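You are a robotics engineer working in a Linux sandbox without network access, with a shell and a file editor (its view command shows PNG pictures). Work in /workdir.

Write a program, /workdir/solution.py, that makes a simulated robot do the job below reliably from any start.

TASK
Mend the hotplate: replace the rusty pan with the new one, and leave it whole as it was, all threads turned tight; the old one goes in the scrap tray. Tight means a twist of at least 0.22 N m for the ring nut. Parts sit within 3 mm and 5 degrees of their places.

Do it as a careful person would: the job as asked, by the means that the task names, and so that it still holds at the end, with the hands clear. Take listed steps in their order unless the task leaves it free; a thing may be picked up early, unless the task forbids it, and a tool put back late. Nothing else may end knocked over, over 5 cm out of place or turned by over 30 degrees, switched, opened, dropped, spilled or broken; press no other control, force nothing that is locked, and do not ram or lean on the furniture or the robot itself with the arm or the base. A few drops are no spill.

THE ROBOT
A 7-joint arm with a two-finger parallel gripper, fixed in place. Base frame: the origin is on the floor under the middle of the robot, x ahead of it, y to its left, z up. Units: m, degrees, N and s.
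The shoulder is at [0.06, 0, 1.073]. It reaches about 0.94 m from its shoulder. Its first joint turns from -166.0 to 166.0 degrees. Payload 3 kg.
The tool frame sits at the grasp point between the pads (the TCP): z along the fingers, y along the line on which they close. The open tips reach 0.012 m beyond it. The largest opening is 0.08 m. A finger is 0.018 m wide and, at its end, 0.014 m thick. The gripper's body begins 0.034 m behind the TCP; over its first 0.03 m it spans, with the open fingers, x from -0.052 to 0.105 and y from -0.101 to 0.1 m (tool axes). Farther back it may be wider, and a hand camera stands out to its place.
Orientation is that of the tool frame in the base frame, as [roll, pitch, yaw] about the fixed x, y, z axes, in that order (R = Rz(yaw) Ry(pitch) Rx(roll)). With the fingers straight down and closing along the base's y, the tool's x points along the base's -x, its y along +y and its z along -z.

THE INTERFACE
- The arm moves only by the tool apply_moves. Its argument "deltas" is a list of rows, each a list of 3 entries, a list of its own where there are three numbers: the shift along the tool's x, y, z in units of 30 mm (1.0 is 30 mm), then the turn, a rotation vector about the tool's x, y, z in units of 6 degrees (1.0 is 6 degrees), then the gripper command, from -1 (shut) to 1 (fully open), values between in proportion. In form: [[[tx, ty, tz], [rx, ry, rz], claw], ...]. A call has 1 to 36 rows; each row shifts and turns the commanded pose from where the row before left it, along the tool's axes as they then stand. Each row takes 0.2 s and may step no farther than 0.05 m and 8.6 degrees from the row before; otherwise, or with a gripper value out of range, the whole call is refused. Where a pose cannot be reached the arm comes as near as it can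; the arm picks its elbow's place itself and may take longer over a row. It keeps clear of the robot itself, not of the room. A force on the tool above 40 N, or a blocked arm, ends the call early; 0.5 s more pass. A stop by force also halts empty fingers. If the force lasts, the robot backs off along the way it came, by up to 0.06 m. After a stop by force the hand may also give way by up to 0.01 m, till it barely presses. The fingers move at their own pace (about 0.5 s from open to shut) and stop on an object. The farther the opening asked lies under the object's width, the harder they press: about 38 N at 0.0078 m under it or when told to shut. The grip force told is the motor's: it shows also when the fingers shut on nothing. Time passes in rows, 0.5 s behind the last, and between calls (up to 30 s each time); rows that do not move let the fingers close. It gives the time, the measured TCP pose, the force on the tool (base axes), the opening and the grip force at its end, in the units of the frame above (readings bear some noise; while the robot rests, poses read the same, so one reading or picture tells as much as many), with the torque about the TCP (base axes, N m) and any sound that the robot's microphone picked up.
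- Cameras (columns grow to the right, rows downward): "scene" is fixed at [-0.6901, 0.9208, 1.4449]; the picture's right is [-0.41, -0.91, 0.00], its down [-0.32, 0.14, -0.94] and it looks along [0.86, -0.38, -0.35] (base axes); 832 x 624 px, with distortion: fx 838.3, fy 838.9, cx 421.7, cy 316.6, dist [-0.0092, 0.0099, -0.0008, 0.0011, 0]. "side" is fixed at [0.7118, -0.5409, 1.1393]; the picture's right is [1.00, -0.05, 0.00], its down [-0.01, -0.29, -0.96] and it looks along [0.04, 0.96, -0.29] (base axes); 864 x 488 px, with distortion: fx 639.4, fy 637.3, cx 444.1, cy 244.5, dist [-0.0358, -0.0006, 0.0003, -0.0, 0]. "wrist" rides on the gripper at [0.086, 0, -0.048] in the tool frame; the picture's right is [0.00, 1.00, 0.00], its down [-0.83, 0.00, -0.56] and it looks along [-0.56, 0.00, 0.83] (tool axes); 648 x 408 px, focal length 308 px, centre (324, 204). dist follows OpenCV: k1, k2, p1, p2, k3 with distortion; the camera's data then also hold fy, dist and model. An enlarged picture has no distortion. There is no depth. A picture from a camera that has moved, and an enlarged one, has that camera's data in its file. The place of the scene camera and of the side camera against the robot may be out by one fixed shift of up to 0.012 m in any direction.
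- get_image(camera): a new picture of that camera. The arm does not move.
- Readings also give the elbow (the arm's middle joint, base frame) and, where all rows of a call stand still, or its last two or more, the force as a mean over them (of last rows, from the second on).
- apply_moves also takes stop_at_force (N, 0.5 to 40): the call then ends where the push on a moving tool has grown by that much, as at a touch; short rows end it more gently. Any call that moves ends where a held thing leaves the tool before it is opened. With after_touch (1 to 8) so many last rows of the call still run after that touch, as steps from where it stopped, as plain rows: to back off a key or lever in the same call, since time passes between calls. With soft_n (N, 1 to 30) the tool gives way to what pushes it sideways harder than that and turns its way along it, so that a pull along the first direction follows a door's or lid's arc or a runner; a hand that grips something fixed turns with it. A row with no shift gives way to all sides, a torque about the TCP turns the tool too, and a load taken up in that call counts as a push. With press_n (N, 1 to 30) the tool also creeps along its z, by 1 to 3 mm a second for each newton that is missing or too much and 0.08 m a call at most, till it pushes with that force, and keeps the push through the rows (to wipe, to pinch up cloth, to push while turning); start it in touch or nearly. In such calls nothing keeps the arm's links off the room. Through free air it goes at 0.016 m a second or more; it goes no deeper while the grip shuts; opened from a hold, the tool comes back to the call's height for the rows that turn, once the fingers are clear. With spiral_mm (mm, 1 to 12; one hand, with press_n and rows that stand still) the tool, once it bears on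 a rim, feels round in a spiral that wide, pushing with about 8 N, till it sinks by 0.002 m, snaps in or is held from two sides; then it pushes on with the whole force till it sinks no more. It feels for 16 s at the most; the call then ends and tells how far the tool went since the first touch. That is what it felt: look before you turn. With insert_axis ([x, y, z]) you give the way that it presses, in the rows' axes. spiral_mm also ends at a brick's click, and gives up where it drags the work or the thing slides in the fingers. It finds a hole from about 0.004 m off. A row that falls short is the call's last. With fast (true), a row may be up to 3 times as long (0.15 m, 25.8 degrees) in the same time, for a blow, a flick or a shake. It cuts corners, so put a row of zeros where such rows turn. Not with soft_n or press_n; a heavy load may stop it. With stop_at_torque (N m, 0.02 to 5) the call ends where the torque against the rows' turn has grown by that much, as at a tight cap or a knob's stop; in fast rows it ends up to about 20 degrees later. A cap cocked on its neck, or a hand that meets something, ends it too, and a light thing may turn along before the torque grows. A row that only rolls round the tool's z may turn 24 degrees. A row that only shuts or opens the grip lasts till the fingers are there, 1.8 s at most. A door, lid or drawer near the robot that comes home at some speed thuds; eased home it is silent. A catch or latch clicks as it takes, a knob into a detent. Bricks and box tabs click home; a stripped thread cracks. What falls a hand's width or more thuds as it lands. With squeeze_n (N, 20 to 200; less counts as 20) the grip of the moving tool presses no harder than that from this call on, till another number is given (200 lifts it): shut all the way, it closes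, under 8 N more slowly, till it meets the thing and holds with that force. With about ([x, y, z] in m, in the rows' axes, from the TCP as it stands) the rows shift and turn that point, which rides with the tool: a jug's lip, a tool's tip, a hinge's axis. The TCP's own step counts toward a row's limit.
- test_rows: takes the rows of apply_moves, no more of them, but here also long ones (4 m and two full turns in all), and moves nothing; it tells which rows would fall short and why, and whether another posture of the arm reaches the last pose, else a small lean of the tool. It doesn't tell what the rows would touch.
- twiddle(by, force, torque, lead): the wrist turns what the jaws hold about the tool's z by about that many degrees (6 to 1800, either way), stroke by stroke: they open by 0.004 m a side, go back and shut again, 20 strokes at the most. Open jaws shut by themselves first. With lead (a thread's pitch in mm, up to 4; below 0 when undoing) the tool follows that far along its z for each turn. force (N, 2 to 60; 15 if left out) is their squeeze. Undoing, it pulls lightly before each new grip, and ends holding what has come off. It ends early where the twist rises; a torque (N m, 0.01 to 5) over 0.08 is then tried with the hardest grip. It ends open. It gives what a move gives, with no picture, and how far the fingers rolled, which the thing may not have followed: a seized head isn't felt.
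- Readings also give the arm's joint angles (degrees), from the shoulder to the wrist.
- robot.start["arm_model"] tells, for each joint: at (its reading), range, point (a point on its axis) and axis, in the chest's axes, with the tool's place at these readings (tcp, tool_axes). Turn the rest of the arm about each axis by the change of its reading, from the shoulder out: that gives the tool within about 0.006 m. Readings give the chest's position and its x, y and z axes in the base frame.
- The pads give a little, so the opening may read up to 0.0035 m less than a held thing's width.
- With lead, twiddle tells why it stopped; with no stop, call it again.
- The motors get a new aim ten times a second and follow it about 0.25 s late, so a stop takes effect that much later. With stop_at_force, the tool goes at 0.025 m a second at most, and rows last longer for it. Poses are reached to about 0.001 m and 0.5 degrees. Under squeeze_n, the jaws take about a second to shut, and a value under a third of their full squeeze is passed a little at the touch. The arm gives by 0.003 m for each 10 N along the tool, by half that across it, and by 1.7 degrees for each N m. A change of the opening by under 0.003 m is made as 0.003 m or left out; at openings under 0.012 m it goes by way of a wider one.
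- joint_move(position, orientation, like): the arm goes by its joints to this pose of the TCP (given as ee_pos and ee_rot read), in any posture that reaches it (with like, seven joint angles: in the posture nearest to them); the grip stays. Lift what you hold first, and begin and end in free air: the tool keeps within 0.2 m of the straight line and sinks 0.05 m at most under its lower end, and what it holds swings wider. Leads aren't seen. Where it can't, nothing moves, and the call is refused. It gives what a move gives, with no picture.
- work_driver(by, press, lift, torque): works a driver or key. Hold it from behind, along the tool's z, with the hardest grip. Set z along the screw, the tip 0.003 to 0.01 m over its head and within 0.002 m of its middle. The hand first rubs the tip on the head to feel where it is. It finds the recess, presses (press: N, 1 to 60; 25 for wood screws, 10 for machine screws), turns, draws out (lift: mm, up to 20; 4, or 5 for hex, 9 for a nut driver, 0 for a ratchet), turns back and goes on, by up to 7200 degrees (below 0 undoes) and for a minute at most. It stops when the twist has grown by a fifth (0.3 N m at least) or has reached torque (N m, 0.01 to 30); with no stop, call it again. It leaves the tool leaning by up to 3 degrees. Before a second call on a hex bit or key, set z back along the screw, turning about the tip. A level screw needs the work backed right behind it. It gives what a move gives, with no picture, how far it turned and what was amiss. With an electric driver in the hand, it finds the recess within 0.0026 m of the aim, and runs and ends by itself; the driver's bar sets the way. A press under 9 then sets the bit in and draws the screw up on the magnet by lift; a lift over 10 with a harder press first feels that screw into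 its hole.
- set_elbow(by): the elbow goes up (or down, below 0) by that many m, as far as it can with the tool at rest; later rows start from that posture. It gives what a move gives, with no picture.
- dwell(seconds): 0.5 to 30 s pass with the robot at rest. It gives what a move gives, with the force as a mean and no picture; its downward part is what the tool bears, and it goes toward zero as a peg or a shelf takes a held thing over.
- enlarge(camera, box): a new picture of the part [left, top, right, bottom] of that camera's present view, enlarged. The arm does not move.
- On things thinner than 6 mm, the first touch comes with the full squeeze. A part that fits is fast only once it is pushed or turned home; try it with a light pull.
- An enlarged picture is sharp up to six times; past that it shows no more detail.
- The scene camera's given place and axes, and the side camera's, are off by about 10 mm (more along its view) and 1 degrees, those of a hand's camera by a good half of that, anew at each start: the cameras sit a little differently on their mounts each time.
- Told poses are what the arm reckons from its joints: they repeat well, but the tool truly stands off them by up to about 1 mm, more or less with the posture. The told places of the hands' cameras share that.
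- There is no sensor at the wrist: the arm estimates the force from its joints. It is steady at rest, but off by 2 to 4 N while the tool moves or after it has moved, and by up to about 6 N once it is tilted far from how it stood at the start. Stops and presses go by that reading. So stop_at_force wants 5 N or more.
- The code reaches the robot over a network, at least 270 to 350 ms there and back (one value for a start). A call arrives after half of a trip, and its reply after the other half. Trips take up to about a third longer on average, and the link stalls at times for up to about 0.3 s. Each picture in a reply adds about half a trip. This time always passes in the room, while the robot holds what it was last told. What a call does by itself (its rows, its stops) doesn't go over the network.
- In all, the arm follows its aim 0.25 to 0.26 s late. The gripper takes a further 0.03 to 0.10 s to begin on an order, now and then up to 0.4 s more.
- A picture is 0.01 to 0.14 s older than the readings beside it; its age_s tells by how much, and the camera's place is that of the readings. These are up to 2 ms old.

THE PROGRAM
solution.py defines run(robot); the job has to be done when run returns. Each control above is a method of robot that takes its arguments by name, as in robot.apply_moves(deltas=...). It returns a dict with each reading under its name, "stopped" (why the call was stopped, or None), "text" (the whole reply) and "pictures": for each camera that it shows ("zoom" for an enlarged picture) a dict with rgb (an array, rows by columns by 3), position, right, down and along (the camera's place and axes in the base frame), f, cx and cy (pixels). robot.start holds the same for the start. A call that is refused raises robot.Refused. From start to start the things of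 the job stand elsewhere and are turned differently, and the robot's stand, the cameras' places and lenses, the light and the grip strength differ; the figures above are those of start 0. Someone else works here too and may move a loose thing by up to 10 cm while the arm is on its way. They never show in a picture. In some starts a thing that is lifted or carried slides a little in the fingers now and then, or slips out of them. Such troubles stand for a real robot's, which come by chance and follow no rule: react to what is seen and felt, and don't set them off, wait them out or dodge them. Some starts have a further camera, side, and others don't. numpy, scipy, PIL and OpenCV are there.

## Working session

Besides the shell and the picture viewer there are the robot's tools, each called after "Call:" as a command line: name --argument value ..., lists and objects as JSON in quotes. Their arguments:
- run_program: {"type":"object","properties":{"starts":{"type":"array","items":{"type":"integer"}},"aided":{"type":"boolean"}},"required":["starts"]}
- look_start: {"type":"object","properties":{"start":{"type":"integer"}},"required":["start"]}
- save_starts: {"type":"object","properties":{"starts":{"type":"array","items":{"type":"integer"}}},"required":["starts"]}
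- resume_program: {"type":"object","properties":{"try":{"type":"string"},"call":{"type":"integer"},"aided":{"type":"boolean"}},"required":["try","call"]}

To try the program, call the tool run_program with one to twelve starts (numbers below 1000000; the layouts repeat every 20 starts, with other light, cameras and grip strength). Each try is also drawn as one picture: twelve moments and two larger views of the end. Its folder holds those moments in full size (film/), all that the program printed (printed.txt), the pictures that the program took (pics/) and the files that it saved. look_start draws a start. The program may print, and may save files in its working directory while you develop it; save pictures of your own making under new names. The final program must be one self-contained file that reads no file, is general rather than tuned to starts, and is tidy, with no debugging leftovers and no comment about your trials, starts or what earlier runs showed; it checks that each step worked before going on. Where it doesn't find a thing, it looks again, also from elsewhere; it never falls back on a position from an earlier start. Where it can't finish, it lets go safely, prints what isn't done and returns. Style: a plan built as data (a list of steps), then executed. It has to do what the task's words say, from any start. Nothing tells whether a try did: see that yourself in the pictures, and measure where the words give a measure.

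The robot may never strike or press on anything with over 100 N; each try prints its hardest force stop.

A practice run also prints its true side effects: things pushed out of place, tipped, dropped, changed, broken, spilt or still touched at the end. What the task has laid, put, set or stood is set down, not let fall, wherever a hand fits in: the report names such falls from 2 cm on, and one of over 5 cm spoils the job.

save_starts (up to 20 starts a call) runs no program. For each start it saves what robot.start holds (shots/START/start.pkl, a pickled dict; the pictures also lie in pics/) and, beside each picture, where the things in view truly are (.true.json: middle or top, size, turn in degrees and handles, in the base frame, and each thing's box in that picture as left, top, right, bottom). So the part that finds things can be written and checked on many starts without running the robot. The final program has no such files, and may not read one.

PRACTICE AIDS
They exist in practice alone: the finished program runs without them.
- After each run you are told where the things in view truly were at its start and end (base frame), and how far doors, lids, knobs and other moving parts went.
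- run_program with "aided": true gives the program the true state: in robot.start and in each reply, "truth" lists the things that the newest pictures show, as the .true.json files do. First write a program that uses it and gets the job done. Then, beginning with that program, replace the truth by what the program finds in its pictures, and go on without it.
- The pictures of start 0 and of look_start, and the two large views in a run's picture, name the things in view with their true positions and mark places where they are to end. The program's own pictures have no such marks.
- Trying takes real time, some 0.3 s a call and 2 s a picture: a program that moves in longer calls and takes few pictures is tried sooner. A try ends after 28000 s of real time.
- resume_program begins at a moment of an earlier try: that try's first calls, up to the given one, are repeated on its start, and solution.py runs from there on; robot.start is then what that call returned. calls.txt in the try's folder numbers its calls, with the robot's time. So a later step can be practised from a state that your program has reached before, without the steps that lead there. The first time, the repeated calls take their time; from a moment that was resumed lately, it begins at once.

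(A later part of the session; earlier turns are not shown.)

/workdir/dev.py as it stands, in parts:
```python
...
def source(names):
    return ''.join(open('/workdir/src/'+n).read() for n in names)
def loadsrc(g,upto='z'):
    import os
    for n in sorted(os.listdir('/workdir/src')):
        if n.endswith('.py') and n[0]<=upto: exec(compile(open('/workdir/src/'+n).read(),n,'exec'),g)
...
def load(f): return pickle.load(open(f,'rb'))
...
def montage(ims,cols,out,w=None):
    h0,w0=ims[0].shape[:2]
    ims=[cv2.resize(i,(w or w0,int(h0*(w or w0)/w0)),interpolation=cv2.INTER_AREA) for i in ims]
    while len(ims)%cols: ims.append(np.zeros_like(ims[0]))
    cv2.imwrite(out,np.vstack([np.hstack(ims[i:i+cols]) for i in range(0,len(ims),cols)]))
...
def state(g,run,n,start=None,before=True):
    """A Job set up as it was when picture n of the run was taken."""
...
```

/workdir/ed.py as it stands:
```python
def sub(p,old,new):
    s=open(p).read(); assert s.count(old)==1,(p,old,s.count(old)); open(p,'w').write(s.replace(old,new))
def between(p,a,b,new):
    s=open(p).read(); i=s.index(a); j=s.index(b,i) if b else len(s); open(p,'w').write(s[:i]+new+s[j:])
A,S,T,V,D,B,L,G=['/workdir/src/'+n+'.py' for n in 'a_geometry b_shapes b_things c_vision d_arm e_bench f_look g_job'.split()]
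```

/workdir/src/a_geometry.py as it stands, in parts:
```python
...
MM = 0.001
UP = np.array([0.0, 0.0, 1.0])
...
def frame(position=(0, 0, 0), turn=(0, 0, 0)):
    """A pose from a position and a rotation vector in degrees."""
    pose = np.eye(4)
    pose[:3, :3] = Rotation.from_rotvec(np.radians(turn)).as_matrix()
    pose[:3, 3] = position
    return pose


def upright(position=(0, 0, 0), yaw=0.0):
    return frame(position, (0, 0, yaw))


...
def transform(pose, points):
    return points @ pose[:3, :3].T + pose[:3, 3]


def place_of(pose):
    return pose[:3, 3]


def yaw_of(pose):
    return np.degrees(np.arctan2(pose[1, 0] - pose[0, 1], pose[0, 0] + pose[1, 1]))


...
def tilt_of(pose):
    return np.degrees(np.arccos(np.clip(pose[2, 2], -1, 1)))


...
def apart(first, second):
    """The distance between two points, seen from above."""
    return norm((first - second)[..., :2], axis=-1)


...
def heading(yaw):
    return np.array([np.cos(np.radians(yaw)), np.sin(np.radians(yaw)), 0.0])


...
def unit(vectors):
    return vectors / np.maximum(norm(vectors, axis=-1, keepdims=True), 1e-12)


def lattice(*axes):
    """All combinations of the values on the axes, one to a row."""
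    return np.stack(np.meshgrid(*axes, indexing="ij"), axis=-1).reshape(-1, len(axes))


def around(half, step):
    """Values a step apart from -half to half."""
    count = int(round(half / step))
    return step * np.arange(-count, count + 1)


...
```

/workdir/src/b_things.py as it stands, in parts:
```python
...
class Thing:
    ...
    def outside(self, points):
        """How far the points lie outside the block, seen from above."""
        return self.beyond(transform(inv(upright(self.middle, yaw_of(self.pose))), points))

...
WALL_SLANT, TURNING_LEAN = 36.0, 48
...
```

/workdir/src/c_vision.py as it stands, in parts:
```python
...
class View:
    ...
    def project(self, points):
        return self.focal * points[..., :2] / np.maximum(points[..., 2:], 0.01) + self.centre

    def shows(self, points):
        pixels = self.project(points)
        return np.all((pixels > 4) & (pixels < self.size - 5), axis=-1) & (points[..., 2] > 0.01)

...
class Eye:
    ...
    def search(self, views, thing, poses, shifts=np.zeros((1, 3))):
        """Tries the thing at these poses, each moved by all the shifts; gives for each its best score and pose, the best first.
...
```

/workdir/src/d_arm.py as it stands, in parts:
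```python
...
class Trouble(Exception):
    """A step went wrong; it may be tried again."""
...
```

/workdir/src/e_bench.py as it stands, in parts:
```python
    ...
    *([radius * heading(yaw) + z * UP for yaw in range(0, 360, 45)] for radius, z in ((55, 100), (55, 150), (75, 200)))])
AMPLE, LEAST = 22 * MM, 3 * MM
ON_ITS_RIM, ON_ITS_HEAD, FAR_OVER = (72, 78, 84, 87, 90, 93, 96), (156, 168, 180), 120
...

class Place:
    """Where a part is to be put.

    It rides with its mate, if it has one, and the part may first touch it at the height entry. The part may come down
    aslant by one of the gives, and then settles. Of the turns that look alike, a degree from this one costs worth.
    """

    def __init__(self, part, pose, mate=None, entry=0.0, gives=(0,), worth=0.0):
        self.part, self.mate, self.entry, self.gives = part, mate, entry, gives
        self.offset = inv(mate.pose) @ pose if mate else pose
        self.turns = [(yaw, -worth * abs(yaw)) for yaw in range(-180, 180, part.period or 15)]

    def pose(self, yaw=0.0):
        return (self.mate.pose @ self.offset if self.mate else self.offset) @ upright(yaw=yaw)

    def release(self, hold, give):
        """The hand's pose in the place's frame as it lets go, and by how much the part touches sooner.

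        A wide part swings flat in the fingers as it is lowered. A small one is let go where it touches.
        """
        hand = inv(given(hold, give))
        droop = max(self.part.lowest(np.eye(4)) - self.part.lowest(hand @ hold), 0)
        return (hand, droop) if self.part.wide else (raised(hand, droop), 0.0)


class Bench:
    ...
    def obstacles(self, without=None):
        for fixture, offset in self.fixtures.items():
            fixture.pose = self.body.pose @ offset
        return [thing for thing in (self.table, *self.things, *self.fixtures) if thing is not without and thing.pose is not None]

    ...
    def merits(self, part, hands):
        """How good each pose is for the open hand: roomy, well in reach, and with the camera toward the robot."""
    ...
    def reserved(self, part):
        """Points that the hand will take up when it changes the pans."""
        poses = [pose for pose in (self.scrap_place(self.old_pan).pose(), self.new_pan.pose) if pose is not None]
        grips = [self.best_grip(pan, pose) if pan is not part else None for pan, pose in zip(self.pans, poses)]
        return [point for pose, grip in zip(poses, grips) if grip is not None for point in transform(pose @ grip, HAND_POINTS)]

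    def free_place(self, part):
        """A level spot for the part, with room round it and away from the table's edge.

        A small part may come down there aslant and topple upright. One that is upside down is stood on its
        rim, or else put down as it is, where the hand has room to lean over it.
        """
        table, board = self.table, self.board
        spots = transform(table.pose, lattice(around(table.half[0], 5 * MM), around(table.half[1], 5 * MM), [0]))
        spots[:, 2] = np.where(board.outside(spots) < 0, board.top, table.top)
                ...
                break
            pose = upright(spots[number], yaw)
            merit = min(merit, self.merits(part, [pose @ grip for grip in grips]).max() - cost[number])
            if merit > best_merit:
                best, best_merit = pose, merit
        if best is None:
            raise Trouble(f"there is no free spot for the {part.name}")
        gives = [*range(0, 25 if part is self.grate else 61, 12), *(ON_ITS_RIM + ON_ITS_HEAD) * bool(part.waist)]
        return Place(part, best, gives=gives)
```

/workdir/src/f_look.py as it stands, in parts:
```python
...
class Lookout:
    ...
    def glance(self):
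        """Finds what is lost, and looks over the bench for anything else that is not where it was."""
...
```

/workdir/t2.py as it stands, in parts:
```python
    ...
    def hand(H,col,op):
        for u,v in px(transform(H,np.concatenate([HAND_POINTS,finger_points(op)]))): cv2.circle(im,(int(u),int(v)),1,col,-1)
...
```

Call:
run_program --starts '[276,350,361,362,363,364,365,366,367,368,369,372]' --aided true

```text
start 276: the program ran to its end; ended at 956 s after 402 calls; force stops 0; side effects: none; picture: runs/069_start276/film.png
truly, at the start (base frame, m): hotplate middle [0.66, 0.322, 0.793], turned -43.0 degrees; new pan middle [0.782, 0.133, 0.756], turned -57.0 degrees; flame crown middle [0.661, 0.322, 0.839], turned -43.0 degrees; burner cap middle [0.661, 0.322, 0.85], turned -43.0 degrees; pot grate middle [0.661, 0.322, 0.844], turned -43.0 degrees; ring nut middle [0.661, 0.322, 0.821], turned -43.0 degrees; rusty pan middle [0.661, 0.322, 0.819], turned -43.0 degrees; scrap tray top [0.472, 0.428, 0.751], turned -46.0 degrees; scrap tray middle [0.472, 0.428, 0.759], turned -46.0 degrees
truly, at the end (base frame, m): hotplate middle [0.659, 0.321, 0.793], turned -43.0 degrees; new pan middle [0.661, 0.322, 0.819], turned -30.0 degrees; flame crown middle [0.66, 0.322, 0.839], turned -43.0 degrees; burner cap middle [0.66, 0.321, 0.85], turned -37.0 degrees; pot grate middle [0.661, 0.322, 0.844], turned -43.0 degrees; ring nut middle [0.66, 0.322, 0.821], turned -18.0 degrees; rusty pan middle [0.473, 0.427, 0.76], turned 13.0 degrees; scrap tray top [0.473, 0.428, 0.751], turned -46.0 degrees
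The hotplate is mended.

start 350: the program ran to its end; ended at 933 s after 404 calls; force stops 0; side effects: none; picture: runs/069_start350/film.png
truly, at the start (base frame, m): hotplate middle [0.626, 0.375, 0.793], turned -39.0 degrees; new pan middle [0.792, 0.269, 0.756], turned -44.0 degrees; flame crown middle [0.627, 0.376, 0.839], turned -39.0 degrees; burner cap middle [0.627, 0.376, 0.85], turned -39.0 degrees; pot grate middle [0.627, 0.376, 0.844], turned -39.0 degrees; ring nut middle [0.627, 0.376, 0.821], turned -39.0 degrees; rusty pan middle [0.627, 0.376, 0.819], turned -39.0 degrees; scrap tray top [0.491, 0.554, 0.751], turned -44.0 degrees
truly, at the end (base frame, m): hotplate middle [0.626, 0.374, 0.793], turned -39.0 degrees; new pan middle [0.627, 0.376, 0.819], turned -10.0 degrees; flame crown middle [0.627, 0.375, 0.839], turned -40.0 degrees; burner cap middle [0.628, 0.376, 0.85], turned -39.0 degrees; pot grate middle [0.628, 0.376, 0.844], turned -39.0 degrees; ring nut middle [0.627, 0.375, 0.821], turned -18.0 degrees; rusty pan middle [0.491, 0.554, 0.76], turned 5.0 degrees; scrap tray top [0.491, 0.554, 0.751], turned -44.0 degrees
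The hotplate is mended.

start 361: the program ran to its end; ended at 981 s after 436 calls; force stops 0; side effects: none; picture: runs/069_start361/film.png
truly, at the start (base frame, m): hotplate middle [0.536, 0.332, 0.793], turned -45.0 degrees; new pan middle [0.604, 0.136, 0.756], turned 141.0 degrees; flame crown middle [0.537, 0.332, 0.839], turned -45.0 degrees; burner cap middle [0.537, 0.332, 0.85], turned -45.0 degrees; pot grate middle [0.537, 0.332, 0.844], turned -45.0 degrees; ring nut middle [0.537, 0.332, 0.821], turned -45.0 degrees; rusty pan middle [0.537, 0.332, 0.819], turned -45.0 degrees; scrap tray top [0.352, 0.464, 0.751], turned -45.0 degrees; maple pastry board middle [0.514, 0.315, 0.741], turned -45.0 degrees; scrap tray middle [0.352, 0.464, 0.759], turned -45.0 degrees
truly, at the end (base frame, m): hotplate middle [0.536, 0.331, 0.793], turned -45.0 degrees; new pan middle [0.538, 0.332, 0.819], turned -158.0 degrees; flame crown middle [0.537, 0.332, 0.839], turned -45.0 degrees; burner cap middle [0.538, 0.332, 0.85], turned -44.0 degrees; pot grate middle [0.537, 0.331, 0.844], turned -45.0 degrees; ring nut middle [0.537, 0.332, 0.821], turned 158.0 degrees; rusty pan middle [0.352, 0.465, 0.76], turned -88.0 degrees; scrap tray top [0.352, 0.464, 0.751], turned -45.0 degrees
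Trouble: the ring nut did not come up with the fingers.
The hotplate is mended.

start 362: the program ran to its end; ended at 940 s after 411 calls; force stops 0; side effects: none; picture: runs/069_start362/film.png
truly, at the start (base frame, m): hotplate middle [0.569, 0.302, 0.793], turned -43.0 degrees; new pan middle [0.706, 0.136, 0.756], turned -43.0 degrees; flame crown middle [0.57, 0.303, 0.839], turned -43.0 degrees; burner cap middle [0.57, 0.303, 0.85], turned -43.0 degrees; pot grate middle [0.57, 0.303, 0.844], turned -43.0 degrees; ring nut middle [0.57, 0.303, 0.821], turned -43.0 degrees; rusty pan middle [0.57, 0.303, 0.819], turned -43.0 degrees; scrap tray top [0.427, 0.464, 0.751], turned -46.0 degrees
truly, at the end (base frame, m): hotplate middle [0.567, 0.302, 0.793], turned -43.0 degrees; new pan middle [0.568, 0.303, 0.819], turned -145.0 degrees; flame crown middle [0.568, 0.303, 0.839], turned -44.0 degrees; burner cap middle [0.568, 0.303, 0.85], turned -43.0 degrees; pot grate middle [0.568, 0.303, 0.844], turned -44.0 degrees; ring nut middle [0.568, 0.303, 0.821], turned -19.0 degrees; rusty pan middle [0.426, 0.464, 0.76], turned 11.0 degrees; scrap tray top [0.426, 0.464, 0.751], turned -46.0 degrees
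Trouble: the ring nut does not go down into its place.
The hotplate is mended.

start 363: the program ran to its end; ended at 1026 s after 456 calls; force stops 0; side effects: none; picture: runs/069_start363/film.png
truly, at the start (base frame, m): hotplate middle [0.503, 0.362, 0.793], turned -52.0 degrees; new pan middle [0.675, 0.257, 0.756], turned -44.0 degrees; flame crown middle [0.504, 0.362, 0.839], turned -52.0 degrees; burner cap middle [0.504, 0.362, 0.85], turned -52.0 degrees; pot grate middle [0.504, 0.362, 0.844], turned -52.0 degrees; ring nut middle [0.504, 0.362, 0.821], turned -52.0 degrees; rusty pan middle [0.504, 0.362, 0.819], turned -52.0 degrees; scrap tray top [0.374, 0.542, 0.751], turned -44.0 degrees; scrap tray middle [0.374, 0.542, 0.759], turned -44.0 degrees; maple pastry board middle [0.538, 0.396, 0.741], turned -44.0 degrees
truly, at the end (base frame, m): hotplate middle [0.502, 0.361, 0.793], turned -51.0 degrees; new pan middle [0.503, 0.362, 0.819], turned -109.0 degrees; flame crown middle [0.502, 0.362, 0.839], turned -51.0 degrees; burner cap middle [0.503, 0.362, 0.85], turned -51.0 degrees; pot grate middle [0.503, 0.362, 0.844], turned -51.0 degrees; ring nut middle [0.503, 0.362, 0.821], turned -52.0 degrees; rusty pan middle [0.373, 0.543, 0.76], turned 0.0 degrees; scrap tray top [0.374, 0.543, 0.751], turned -44.0 degrees
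Trouble: the new pan did not come up with the fingers.
Trouble: the arm was stopped on its way.
The hotplate is mended.

start 364: the program ran to its end; ended at 895 s after 392 calls; force stops 0; side effects: none; picture: runs/069_start364/film.png
truly, at the start (base frame, m): hotplate middle [0.631, 0.349, 0.793], turned -43.0 degrees; new pan middle [0.814, 0.232, 0.756], turned -39.0 degrees; flame crown middle [0.632, 0.349, 0.839], turned -43.0 degrees; burner cap middle [0.632, 0.349, 0.85], turned -43.0 degrees; pot grate middle [0.632, 0.349, 0.844], turned -43.0 degrees; ring nut middle [0.632, 0.349, 0.821], turned -43.0 degrees; rusty pan middle [0.632, 0.349, 0.819], turned -43.0 degrees; scrap tray top [0.439, 0.454, 0.751], turned -44.0 degrees; scrap tray middle [0.439, 0.454, 0.759], turned -44.0 degrees; maple pastry board middle [0.605, 0.309, 0.741], turned -44.0 degrees
truly, at the end (base frame, m): hotplate middle [0.629, 0.349, 0.793], turned -43.0 degrees; new pan middle [0.629, 0.351, 0.819], turned 7.0 degrees; flame crown middle [0.63, 0.351, 0.839], turned -43.0 degrees; burner cap middle [0.63, 0.351, 0.85], turned -42.0 degrees; pot grate middle [0.63, 0.35, 0.844], turned -43.0 degrees; ring nut middle [0.629, 0.35, 0.821], turned 160.0 degrees; rusty pan middle [0.438, 0.455, 0.76], turned -72.0 degrees; scrap tray top [0.439, 0.454, 0.751], turned -44.0 degrees
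The hotplate is mended.

start 365: the program ran to its end; ended at 167 s after 84 calls; force stops 0; side effects: none; picture: runs/069_start365/film.png
truly, at the start (base frame, m): hotplate middle [0.656, 0.342, 0.793], turned -48.0 degrees; new pan middle [0.77, 0.177, 0.756], turned 130.0 degrees; flame crown middle [0.657, 0.343, 0.839], turned -48.0 degrees; burner cap middle [0.657, 0.343, 0.85], turned -48.0 degrees; pot grate middle [0.657, 0.343, 0.844], turned -48.0 degrees; ring nut middle [0.657, 0.343, 0.821], turned -48.0 degrees; rusty pan middle [0.657, 0.343, 0.819], turned -48.0 degrees; scrap tray top [0.528, 0.527, 0.751], turned -47.0 degrees; scrap tray middle [0.528, 0.527, 0.759], turned -47.0 degrees
truly, at the end (base frame, m): hotplate middle [0.656, 0.342, 0.793], turned -48.0 degrees; new pan middle [0.77, 0.177, 0.756], turned 130.0 degrees; flame crown middle [0.657, 0.343, 0.839], turned -48.0 degrees; burner cap middle [0.657, 0.343, 0.85], turned -48.0 degrees; pot grate middle [0.657, 0.343, 0.844], turned -48.0 degrees; ring nut middle [0.657, 0.343, 0.821], turned -48.0 degrees; rusty pan middle [0.657, 0.343, 0.819], turned -48.0 degrees; scrap tray top [0.528, 0.527, 0.751], turned -47.0 degrees
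Trouble: there is no free spot for the pot grate.
Trouble: there is no free spot for the pot grate.
Trouble: there is no free spot for the pot grate.
Trouble: there is no free spot for the pot grate.
Trouble: there is no free spot for the pot grate.
Trouble: there is no free spot for the pot grate.
Trouble: there is no free spot for the pot grate.
Trouble: there is no free spot for the pot grate.
Not done: take off the pot grate; take off the burner cap; take off the flame crown; undo the ring nut; put the rusty pan in the scrap tray; fit the new pan; put the ring nut on its thread; tighten the ring nut; fit the flame crown; fit the burner cap; fit the pot grate.

start 366: the program ran to its end; ended at 944 s after 427 calls; force stops 0; side effects: none; picture: runs/069_start366/film.png
truly, at the start (base frame, m): hotplate middle [0.591, 0.336, 0.793], turned -42.0 degrees; new pan middle [0.828, 0.26, 0.756], turned -82.0 degrees; flame crown middle [0.592, 0.337, 0.839], turned -42.0 degrees; burner cap middle [0.592, 0.337, 0.85], turned -42.0 degrees; pot grate middle [0.592, 0.337, 0.844], turned -42.0 degrees; ring nut middle [0.592, 0.337, 0.821], turned -42.0 degrees; rusty pan middle [0.592, 0.337, 0.819], turned -42.0 degrees; scrap tray top [0.461, 0.503, 0.751], turned -46.0 degrees; scrap tray middle [0.461, 0.503, 0.759], turned -46.0 degrees; maple pastry board middle [0.622, 0.352, 0.741], turned -46.0 degrees
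truly, at the end (base frame, m): hotplate middle [0.592, 0.335, 0.793], turned -42.0 degrees; new pan middle [0.592, 0.336, 0.819], turned -22.0 degrees; flame crown middle [0.592, 0.336, 0.839], turned -42.0 degrees; burner cap middle [0.592, 0.337, 0.85], turned -42.0 degrees; pot grate middle [0.593, 0.337, 0.844], turned -43.0 degrees; ring nut middle [0.593, 0.336, 0.821], turned -20.0 degrees; rusty pan middle [0.462, 0.505, 0.76], turned 13.0 degrees; scrap tray top [0.462, 0.503, 0.751], turned -46.0 degrees
Trouble: the flame crown does not go down into its place.
The hotplate is mended.

start 367: the program ran to its end; ended at 908 s after 408 calls; force stops 0; side effects: none; picture: runs/069_start367/film.png
truly, at the start (base frame, m): hotplate middle [0.608, 0.281, 0.793], turned -46.0 degrees; new pan middle [0.74, 0.157, 0.756], turned -46.0 degrees; flame crown middle [0.608, 0.282, 0.839], turned -46.0 degrees; burner cap middle [0.608, 0.282, 0.85], turned -46.0 degrees; pot grate middle [0.608, 0.282, 0.844], turned -46.0 degrees; ring nut middle [0.608, 0.282, 0.821], turned -46.0 degrees; rusty pan middle [0.608, 0.282, 0.819], turned -46.0 degrees; scrap tray top [0.447, 0.451, 0.751], turned -46.0 degrees; scrap tray middle [0.447, 0.451, 0.759], turned -46.0 degrees; maple pastry board middle [0.608, 0.3, 0.741], turned -46.0 degrees
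truly, at the end (base frame, m): hotplate middle [0.607, 0.281, 0.793], turned -46.0 degrees; new pan middle [0.608, 0.283, 0.819], turned -4.0 degrees; flame crown middle [0.608, 0.282, 0.839], turned -47.0 degrees; burner cap middle [0.607, 0.282, 0.85], turned -46.0 degrees; pot grate middle [0.609, 0.282, 0.844], turned -46.0 degrees; ring nut middle [0.608, 0.282, 0.821], turned -5.0 degrees; rusty pan middle [0.448, 0.452, 0.76], turned 3.0 degrees; scrap tray top [0.447, 0.451, 0.751], turned -46.0 degrees
The hotplate is mended.

start 368: the program ran to its end; ended at 894 s after 400 calls; force stops 0; side effects: none; picture: runs/069_start368/film.png
truly, at the start (base frame, m): hotplate middle [0.566, 0.281, 0.793], turned -50.0 degrees; new pan middle [0.791, 0.206, 0.756], turned 138.0 degrees; flame crown middle [0.567, 0.282, 0.839], turned -50.0 degrees; burner cap middle [0.567, 0.282, 0.85], turned -50.0 degrees; pot grate middle [0.567, 0.282, 0.844], turned -50.0 degrees; ring nut middle [0.567, 0.282, 0.821], turned -50.0 degrees; rusty pan middle [0.567, 0.282, 0.819], turned -50.0 degrees; scrap tray top [0.45, 0.469, 0.751], turned -47.0 degrees; maple pastry board middle [0.608, 0.315, 0.741], turned -47.0 degrees
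truly, at the end (base frame, m): hotplate middle [0.565, 0.28, 0.793], turned -50.0 degrees; new pan middle [0.566, 0.282, 0.819], turned 159.0 degrees; flame crown middle [0.566, 0.281, 0.839], turned -50.0 degrees; burner cap middle [0.566, 0.282, 0.85], turned -46.0 degrees; pot grate middle [0.567, 0.281, 0.844], turned -50.0 degrees; ring nut middle [0.566, 0.281, 0.821], turned -26.0 degrees; rusty pan middle [0.451, 0.47, 0.76], turned -2.0 degrees; scrap tray top [0.45, 0.469, 0.751], turned -47.0 degrees
The hotplate is mended.

start 369: the program ran to its end; ended at 889 s after 389 calls; force stops 0; side effects: none; picture: runs/069_start369/film.png
truly, at the start (base frame, m): hotplate middle [0.619, 0.46, 0.793], turned -40.0 degrees; new pan middle [0.783, 0.357, 0.756], turned -45.0 degrees; flame crown middle [0.619, 0.461, 0.839], turned -40.0 degrees; burner cap middle [0.619, 0.461, 0.85], turned -40.0 degrees; pot grate middle [0.619, 0.461, 0.844], turned -40.0 degrees; ring nut middle [0.619, 0.461, 0.821], turned -40.0 degrees; rusty pan middle [0.619, 0.461, 0.819], turned -40.0 degrees; scrap tray top [0.484, 0.645, 0.751], turned -45.0 degrees
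truly, at the end (base frame, m): hotplate middle [0.617, 0.46, 0.793], turned -40.0 degrees; new pan middle [0.618, 0.461, 0.819], turned -3.0 degrees; flame crown middle [0.617, 0.461, 0.839], turned -37.0 degrees; burner cap middle [0.617, 0.461, 0.85], turned -39.0 degrees; pot grate middle [0.618, 0.461, 0.844], turned -40.0 degrees; ring nut middle [0.618, 0.461, 0.821], turned -18.0 degrees; rusty pan middle [0.483, 0.647, 0.76], turned 0.0 degrees; scrap tray top [0.484, 0.645, 0.751], turned -45.0 degrees
Trouble: the arm was stopped on its way.
The hotplate is mended.

start 372: the program ran to its end; ended at 1061 s after 468 calls; force stops 0; side effects: none; picture: runs/069_start372/film.png
truly, at the start (base frame, m): hotplate middle [0.722, 0.45, 0.793], turned -38.0 degrees; new pan middle [0.838, 0.27, 0.756], turned 122.0 degrees; flame crown middle [0.722, 0.451, 0.839], turned -38.0 degrees; burner cap middle [0.722, 0.451, 0.85], turned -38.0 degrees; pot grate middle [0.722, 0.451, 0.844], turned -38.0 degrees; ring nut middle [0.722, 0.451, 0.821], turned -38.0 degrees; rusty pan middle [0.722, 0.451, 0.819], turned -38.0 degrees; scrap tray top [0.543, 0.573, 0.751], turned -43.0 degrees
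truly, at the end (base frame, m): hotplate middle [0.72, 0.449, 0.793], turned -38.0 degrees; new pan middle [0.721, 0.449, 0.819], turned 51.0 degrees; flame crown middle [0.721, 0.45, 0.839], turned -37.0 degrees; burner cap middle [0.722, 0.45, 0.85], turned -38.0 degrees; pot grate middle [0.721, 0.45, 0.844], turned -38.0 degrees; ring nut middle [0.721, 0.45, 0.821], turned 0.0 degrees; rusty pan middle [0.543, 0.573, 0.76], turned 18.0 degrees; scrap tray top [0.543, 0.574, 0.751], turned -43.0 degrees
Trouble: the pot grate did not come up with the fingers.
Trouble: the rusty pan did not come up with the fingers.
Trouble: the arm was stopped on its way.
The hotplate is mended.
```

```bash
cd /workdir; export OMP_NUM_THREADS=1 OPENBLAS_NUM_THREADS=1; grep -h survey runs/*_start{5,25,45,105,205,225,245,265,305,345,365}/log.txt 2>/dev/null | cut -c1-260; head -8 runs/069_start365/log.txt | cut -c1-200; cat > t38.py <<'E'
from dev import *
g={}; loadsrc(g); globals().update(g)
run='/workdir/runs/'+sys.argv[1]; last=int(sys.argv[2])
J0,d0,_=state(g,run,last); b0=J0.bench
ims=[]
for n in map(int,sys.argv[3:]):
    J,d,names=state(g,run,n) if load('%s/v%03d.pkl'%(run,n))['poses']['hotplate'] is not None else (None,None,None)
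    v=J.view; im=np.uint8(v.image[:,:,::-1].clip(0,255)).copy(); cam=inv(v.hand@d0['mount'])
    for t,z,col in ((b0.table,b0.table.height,(0,0,255)),(b0.board,b0.board.height,(0,255,0)),(b0.backdrop,0,(255,0,0))):
        c=np.array([(-1,-1),(1,-1),(1,1),(-1,1),(-1,-1)])*t.half
        for p,q in zip(c,c[1:]):
            P=transform(cam@t.pose,np.column_stack([np.linspace(p,q,120),np.full(120,z)]))
            for px in v.project(P[v.shows(P)]): cv2.circle(im,tuple(np.int32(px)),1,col,-1)
    ims.append(im)
montage(ims,2,'/tmp/a.png')
E
ls runs/069_start365/v*.png | wc -l
```

```text
0 STEP survey None
  59.6 survey: mount [-2.6 -2.3 -7.4] body at [657.2 342.9 778.9] tilt 0.0 ERR [  1.2   0.9 -14.1] board at [680.8 372.2 741.4] tilt 0.0 table [595. 185.]
  61.0 survey: mount [-5.3  7.8 12.8] body at [657.3 342.5 778.4] tilt 0.0 ERR [  1.3   0.5 -14.6] board at [682.  372.5 740.9] tilt 0.0 table [596. 185.]
  72.3 survey: gains [101.9 101.3  99.3] mount [  1.9  -2.6 -11.8] body at [657.6 343.1 779.6] tilt 0.0 ERR [  1.6   1.1 -13.4] board at [682.1 371.5 742.1] tilt 0.0 table [595. 185.]
  76.4 survey: gains [90.2 89.8 87.9] mount [ 3.5 -1.1 -4.5] body at [657.4 343.4 778.8] tilt 0.0 ERR [  1.4   1.4 -14.2] board at [681.2 372.6 741.3] tilt 0.0 table [596. 185.]
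  77.5 survey: gains [102.3  99.5  97.9] mount [-7.1 -3.9 11.4] body at [656.8 342.5 777.9] tilt 0.0 ERR [  0.8   0.5 -15.1] board at [682.  370.1 740.4] tilt 0.0 table [594. 185.]
  29.8   elbow 80 -> 5 [32.1 27.1 -2.3 98.3  1.5 54.7 -0.8] moved [-0.3  0.  -0.2]
  77.5 survey: gains [102.3  99.5  97.9] mount [-7.1 -3.9 11.4] body at [656.8 342.5 777.9] tilt 0.0 ERR [  0.8   0.5 -15.1] board at [682.  370.1 740.4] tilt 0.0 table [594. 185.]
  99.4   v13 examine scrap tray True flat 0.98 at [527.4 527.2 758.5] tilt 0.0 ERR [-0.6  0.2 -0.5] cpu 2
 120.9   elbow -80 -> -16 [  6.4  25.7   8.8 102.6  -5.   51.9   3.8] moved [ 0.1 -0.1 -0.4]
 122.2   v16 examine new pan True flat 0.93 at [769.7 177.1 755.5] tilt 0.0 ERR [-0.3  0.1 -0.5] cpu 0
 127.4   v17 glance tray 0.98/1.00 hotplate 0.89/0.66 grate 0.93/0.95 cap 0.90/0.68 crown 0.29/0.12 nut 0.00/0.15 pan 0.94/0.68 pan 0.96/1.00
 127.4 STEP[55] set_aside pot grate
 127.4 TROUBLE in set_aside there is no free spot for the pot grate
24
```

```bash
cd /workdir; export OMP_NUM_THREADS=1 OPENBLAS_NUM_THREADS=1; python t38.py 069_start365 17 9 10 11 17; cat > t39.py <<'E'
from dev import *
import re,inspect
g={}; loadsrc(g); globals().update(g)
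np.set_printoptions(precision=1,suppress=True)
for run,n in (('069_start365',17),('045_start345',17),('040_start305',17)):
    try: J,d,names=state(g,'/workdir/runs/'+run,n)
    except Exception as e: print(run,e); continue
    b=J.bench; print(run,'table',place_of(b.table.pose)/MM,yaw_of(b.table.pose),b.table.half/MM,'board',place_of(b.board.pose)/MM,yaw_of(b.board.pose), 'shoulder', J.arm.shoulder)
    try: p=b.free_place(b.grate); print('  spot',place_of(p.pose())/MM,yaw_of(p.pose()),'far',apart(place_of(p.pose()),J.arm.shoulder), 'in table',transform(inv(b.table.pose),place_of(p.pose()))/MM)
    except Trouble as e: print(e)
    for t in b.things:
        print('    ',t.name,transform(inv(b.table.pose),t.middle)/MM) if t in (b.tray,b.body,b.new_pan,b.board) and t.pose is not None else None
    print('   shoulder',transform(inv(b.table.pose),J.arm.shoulder)/MM)
E
python t39.py
```

```text
069_start365 table [731.5 292.3 704.4] -44.98838002844927 [594. 185.] board [682.  370.1 734.4] -46.98838002844927 shoulder [ 0.1 -0.   1.1]
there is no free spot for the pot grate
     board [-90.  20.  36.]
     scrap tray [-310.4   21.8   54.1]
     hotplate [-88.3 -17.4  73.5]
     new pan [108.4 -54.5  51.1]
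   shoulder [-268.3 -681.6  368.6]
045_start345 table [732.3 293.5 705.3] -44.85424003634418 [596. 185.] board [681.2 372.6 735.3] -46.85424003634418 shoulder [ 0.1 -0.   1.1]
  spot [895.7 -24.3 735.3] 0.14575996365582 far 0.8361817500095705 in table [ 340. -110.   30.]
     board [-92.  20.  36.]
     scrap tray [-310.    22.3   53.9]
     hotplate [-88.3 -17.5  73.5]
     new pan [108.9 -54.9  51.3]
   shoulder [-269.6 -682.4  367.7]
040_start305 table [732.1 292.9 706.1] -45.15656544126705 [595. 185.] board [682.1 371.5 736.1] -47.15656544126705 shoulder [ 0.1 -0.   1.1]
  spot [897.4 -29.3 736.1] -0.1565654412670483 far 0.8380299851482306 in table [ 345. -110.   30.]
     board [-91.  20.  36.]
     scrap tray [-309.9   21.3   53.6]
     hotplate [-88.1 -17.4  73.5]
     new pan [109.3 -54.   51.3]
   shoulder [-266.3 -683.2  366.9]
```

View /tmp/a.png

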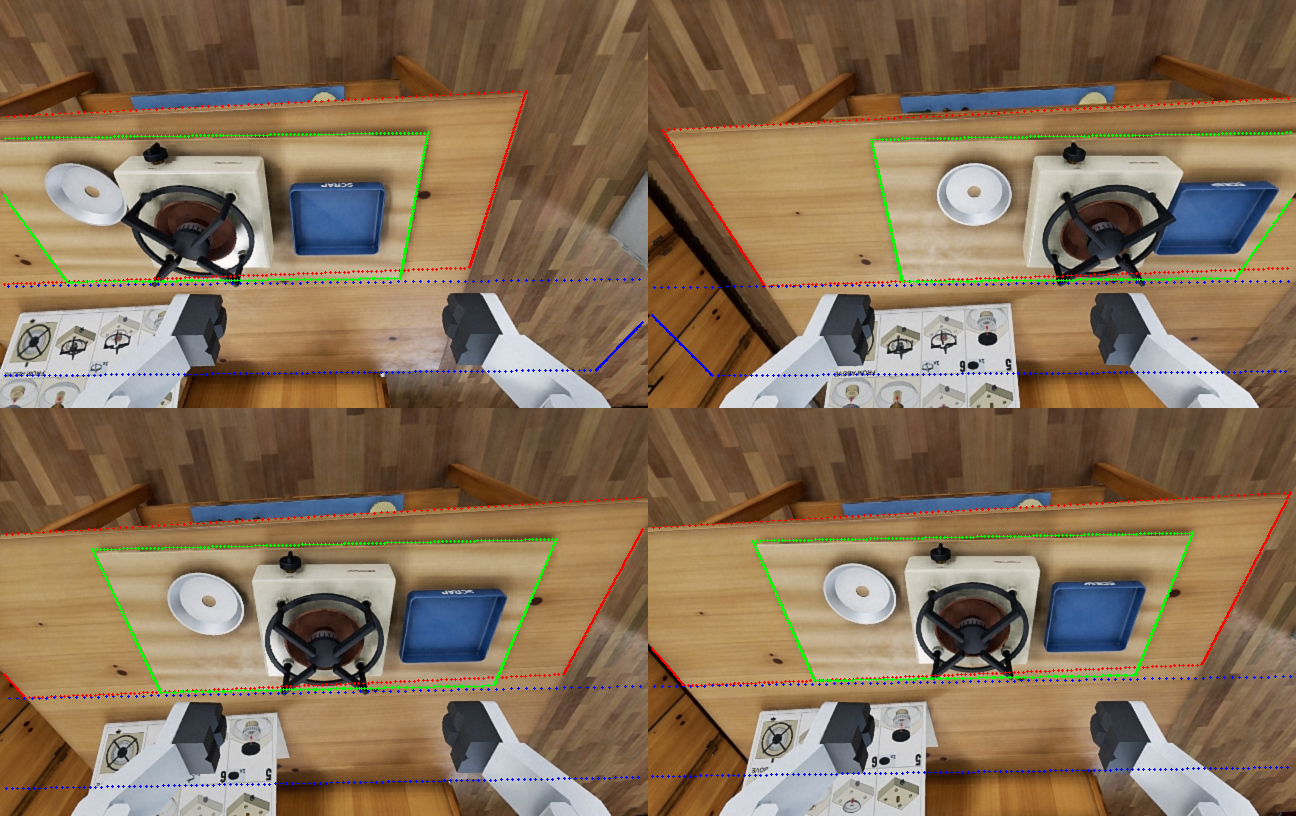

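```bash
cd /workdir; export OMP_NUM_THREADS=1 OPENBLAS_NUM_THREADS=1; python - <<'E'
from ed import *
between(B,"    def free_place(self, part):",None,'''    def feet(self, part, spots, yaw):
        """Where the part's feet, or points of its rim, come down when it stands over each of the spots."""
        feet = spots[..., None, :] + [part.half[0] * heading(yaw + turn) for turn in range(0, 360, part.period or 45)]
        feet[..., 2] = np.where(self.board.outside(feet) < 0, self.board.top, self.table.top)
        return feet

    def footing(self, part, feet):
        """How far the feet keep from the edges, and what it costs to stand on them; only the grate can stand astride an edge."""
        share = np.mean(feet[..., 2] > self.table.top, axis=-1)
        cost = np.select([share % 1 == 0, (share == 0.5) & (part is self.grate)], [0, ASTRIDE], np.inf)
        return np.minimum(abs(self.board.outside(feet)), -self.table.outside(feet)).min(axis=-1) - 4 * MM, cost

    def free_place(self, part):
        """A spot for the part, with room round it and away from the table's edge.

        A small part may come down there aslant and topple upright. One that is upside down is stood on its
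        rim, or else put down as it is, where the hand has room to lean over it.
        """
        table, board = self.table, self.board
        spots = transform(table.pose, lattice(around(table.half[0], 5 * MM), around(table.half[1], 5 * MM), [0]))
        spots = spots[apart(spots, self.arm.shoulder) < 0.85]
        spots[:, 2] = np.where(board.outside(spots) < 0, board.top, table.top)
        rooms = [thing.outside(spots) - part.half[0] for thing in (*self.obstacles(part), self.backdrop) if thing not in (table, board)]
        rooms += [np.maximum(apart(spots, point) - part.half[0], 2 * (point[2] - spots[:, 2] - part.height)) for point in self.reserved(part)]
        costs = (0.01 * apart(spots, self.body.middle) + 0.05 * np.maximum(apart(spots, self.arm.shoulder) - 0.7, 0)
                 + 0.15 * np.maximum(table.outside(spots) + part.half[0] + 60 * MM, 0))
        choices = []
        for yaw in yaw_of(table.pose) + 45 + (around(45, 15) if part.period else np.zeros(1)):
            footing, cost = self.footing(part, self.feet(part, spots, yaw))
            room, cost = np.minimum(np.min([*rooms, footing], axis=0), AMPLE), cost + costs
            choices += [(room[number] - cost[number], cost[number], number, yaw) for number in np.flatnonzero(room > LEAST)]
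        grips = [grip for grip, bonus in part.grips if bonus >= 0]
        if part.pose is not None and tilt_of(part.pose) > FAR_OVER:
            grips = [upright(20 * MM * UP, yaw) @ frame(turn=(0, TURNING_LEAN, 0)) for yaw in range(0, 360, 15)]
        best, best_merit = None, -np.inf
        for merit, cost, number, yaw in sorted(choices, reverse=True)[:3000]:
            if merit <= best_merit:
                break
            pose = standing(self.feet(part, spots[number], yaw))
            merit = min(merit, self.merits(part, [pose @ grip for grip in grips]).max() - cost)
            if merit > best_merit:
                best, best_merit = pose, merit
        if best is None:
            raise Trouble(f"there is no free spot for the {part.name}")
        gives = [*range(0, 25 if part is self.grate else 61, 12), *(ON_ITS_RIM + ON_ITS_HEAD) * bool(part.waist)]
        return Place(part, best, gives=gives)
''')
sub(B,"AMPLE, LEAST = 22 * MM, 3 * MM","AMPLE, LEAST, ASTRIDE = 22 * MM, 3 * MM, 15 * MM")
sub(B,'''class Place:
''','''def standing(feet):
    """The pose of a thing on these feet, which lie evenly round it from its x axis on."""
    pose = frame(feet.mean(axis=0))
    ahead, aside = unit(feet[[0, len(feet) // 4]] - place_of(pose))
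    normal = unit(np.cross(ahead, aside))
    pose[:3, :3] = np.column_stack([ahead, np.cross(normal, ahead), normal])
    return pose


class Place:
''')
E
cat > t39.py <<'E'
from dev import *
import re,inspect
src=''.join(open('/workdir/src/'+n).read() for n in sorted(__import__('os').listdir('/workdir/src')))
src=src.replace("        return Place(part, best, gives=gives)","        self.last_merit=best_merit; self.n=len(choices)\n        return Place(part, best, gives=gives)")
g={}; exec(src,g); globals().update(g)
np.set_printoptions(precision=0,suppress=True)
runs={}
for r in sorted(glob.glob('/workdir/runs/0[456]*_start*')):
    try: log=open(r+'/log.txt').read()
    except: continue
    m=re.search(r'v(\d+) glance.*\n.*STEP\[\d+\] set_aside pot grate',log)
    if m and 'survey' in log: runs[int(r.split('start')[1])%20]=(r,int(m[1]))
for k,(run,n) in sorted(runs.items()):
    J,d,names=state(g,run,n); b=J.bench; out='%2d %s'%(k,run[-12:])
    for a in (1.0,0.015):
        g['ASTRIDE']=a if a<1 else np.inf; t=time.process_time()
        try: p=b.free_place(b.grate).pose(); out+=' | merit %5.1f tilt %.1f far %.2f at %s cpu %.1f'%(b.last_merit/MM,tilt_of(p),apart(place_of(p),J.arm.shoulder),transform(inv(b.table.pose),place_of(p))[:2]/MM,time.process_time()-t)
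        except Trouble as e: out+=' | none'
    print(out)
E
python t39.py
```

```text
 0 064_start360 | merit  14.2 tilt 0.0 far 0.74 at [-450.   25.] cpu 0.3 | merit  14.2 tilt 0.0 far 0.74 at [-450.   25.] cpu 0.3
 1 069_start361 | merit  14.9 tilt 0.0 far 0.75 at [435. -25.] cpu 0.4 | merit  14.9 tilt 0.0 far 0.75 at [435. -25.] cpu 0.4
 2 069_start362 | merit  13.3 tilt 0.0 far 0.65 at [-470.   -5.] cpu 0.3 | merit  13.3 tilt 0.0 far 0.65 at [-470.   -5.] cpu 0.4
 3 069_start363 | merit  13.1 tilt 0.0 far 0.77 at [425. -40.] cpu 0.4 | merit  13.1 tilt 0.0 far 0.77 at [425. -40.] cpu 0.4
 4 069_start364 | merit  10.4 tilt 0.0 far 0.83 at [360. -30.] cpu 0.3 | merit  10.4 tilt 0.0 far 0.83 at [360. -30.] cpu 0.3
 5 069_start365 | none | merit -18.4 tilt 5.2 far 0.78 at [-495.   65.] cpu 0.3
 6 069_start366 | merit  12.7 tilt 0.0 far 0.69 at [-475.   -5.] cpu 0.3 | merit  12.7 tilt 0.0 far 0.69 at [-475.   -5.] cpu 0.3
 7 069_start367 | merit  16.1 tilt 0.0 far 0.67 at [-445.   30.] cpu 0.4 | merit  16.1 tilt 0.0 far 0.67 at [-445.   30.] cpu 0.4
 8 069_start368 | merit  17.2 tilt 0.0 far 0.66 at [-450.  -10.] cpu 0.3 | merit  17.2 tilt 0.0 far 0.66 at [-450.  -10.] cpu 0.3
 9 069_start369 | merit   8.4 tilt 0.0 far 0.83 at [-460.  -25.] cpu 0.2 | merit   8.4 tilt 0.0 far 0.83 at [-460.  -25.] cpu 0.2
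10 069_start350 | merit  -2.2 tilt 0.0 far 0.84 at [375. -95.] cpu 0.3 | merit  -2.2 tilt 0.0 far 0.84 at [375. -95.] cpu 0.3
11 050_start351 | merit  12.3 tilt 0.0 far 0.80 at [405. -30.] cpu 0.4 | merit  12.3 tilt 0.0 far 0.80 at [405. -30.] cpu 0.4
12 069_start372 | merit   9.8 tilt 0.0 far 0.78 at [-465.  -20.] cpu 0.2 | merit   9.8 tilt 0.0 far 0.78 at [-465.  -20.] cpu 0.2
13 050_start353 | merit  15.6 tilt 0.0 far 0.70 at [-455.  -20.] cpu 0.4 | merit  15.6 tilt 0.0 far 0.70 at [-455.  -20.] cpu 0.4
14 050_start354 | merit  13.5 tilt 0.0 far 0.72 at [-460.   -0.] cpu 0.3 | merit  13.5 tilt 0.0 far 0.72 at [-460.   -0.] cpu 0.3
15 052_start355 | merit  12.9 tilt 0.0 far 0.78 at [440. -30.] cpu 0.4 | merit  12.9 tilt 0.0 far 0.78 at [440. -30.] cpu 0.4
16 069_start276 | merit  14.4 tilt 0.0 far 0.67 at [-465.   45.] cpu 0.3 | merit  14.4 tilt 0.0 far 0.67 at [-465.   45.] cpu 0.3
17 053_start357 | merit   7.9 tilt 0.0 far 0.70 at [-500.  -30.] cpu 0.3 | merit   7.9 tilt 0.0 far 0.70 at [-500.  -30.] cpu 0.3
18 053_start358 | merit   8.6 tilt 0.0 far 0.73 at [-495.   10.] cpu 0.3 | merit   8.6 tilt 0.0 far 0.73 at [-495.   10.] cpu 0.3
19 064_start359 | merit  16.9 tilt 0.0 far 0.71 at [345. -35.] cpu 0.4 | merit  16.9 tilt 0.0 far 0.71 at [345. -35.] cpu 0.4
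```

```bash
cd /workdir; ls; cat mk.sh; wc -l src/*
```

```text
aided
ba.pkl
ba.py
ba0.py
ba2.py
ba3.py
chk.py
col.py
dev.py
devlog.py
drops.py
ed.py
flipnut.py
flips.py
lib0.py
mk.sh
mka.sh
mkres.py
mont.py
mounts
mounts.pkl
nutd.py
odd.py
old
ortho.py
pics
runs
shots
show.py
solution.py
src
start0
summ.py
t1.py
t10.py
t11.py
t12.py
t13.py
t14.py
t15.py
t16.py
t17.py
t18.py
t19.py
t2.py
t20.py
t21.py
t22.py
t23.py
t24.py
t25.py
t26.py
t27.py
t28.py
t29.py
t3.py
t30.py
t31.py
t32.py
t33.py
t34.py
t35.py
t36.py
t37.py
t38.py
t39.py
t4.py
t5.py
t6.py
t7.py
t8.py
t9.py
tile.py
truth.py
cd /workdir
if [ "$1" = final ]; then cat src/*.py > solution.py; else cat src/*.py devlog.py $1 > solution.py; fi
python -c "import solution" && wc -l solution.py
  120 src/a_geometry.py
   97 src/b_shapes.py
  124 src/b_things.py
  260 src/c_vision.py
  134 src/d_arm.py
  254 src/e_bench.py
  358 src/f_look.py
  236 src/g_job.py
 1583 total
```

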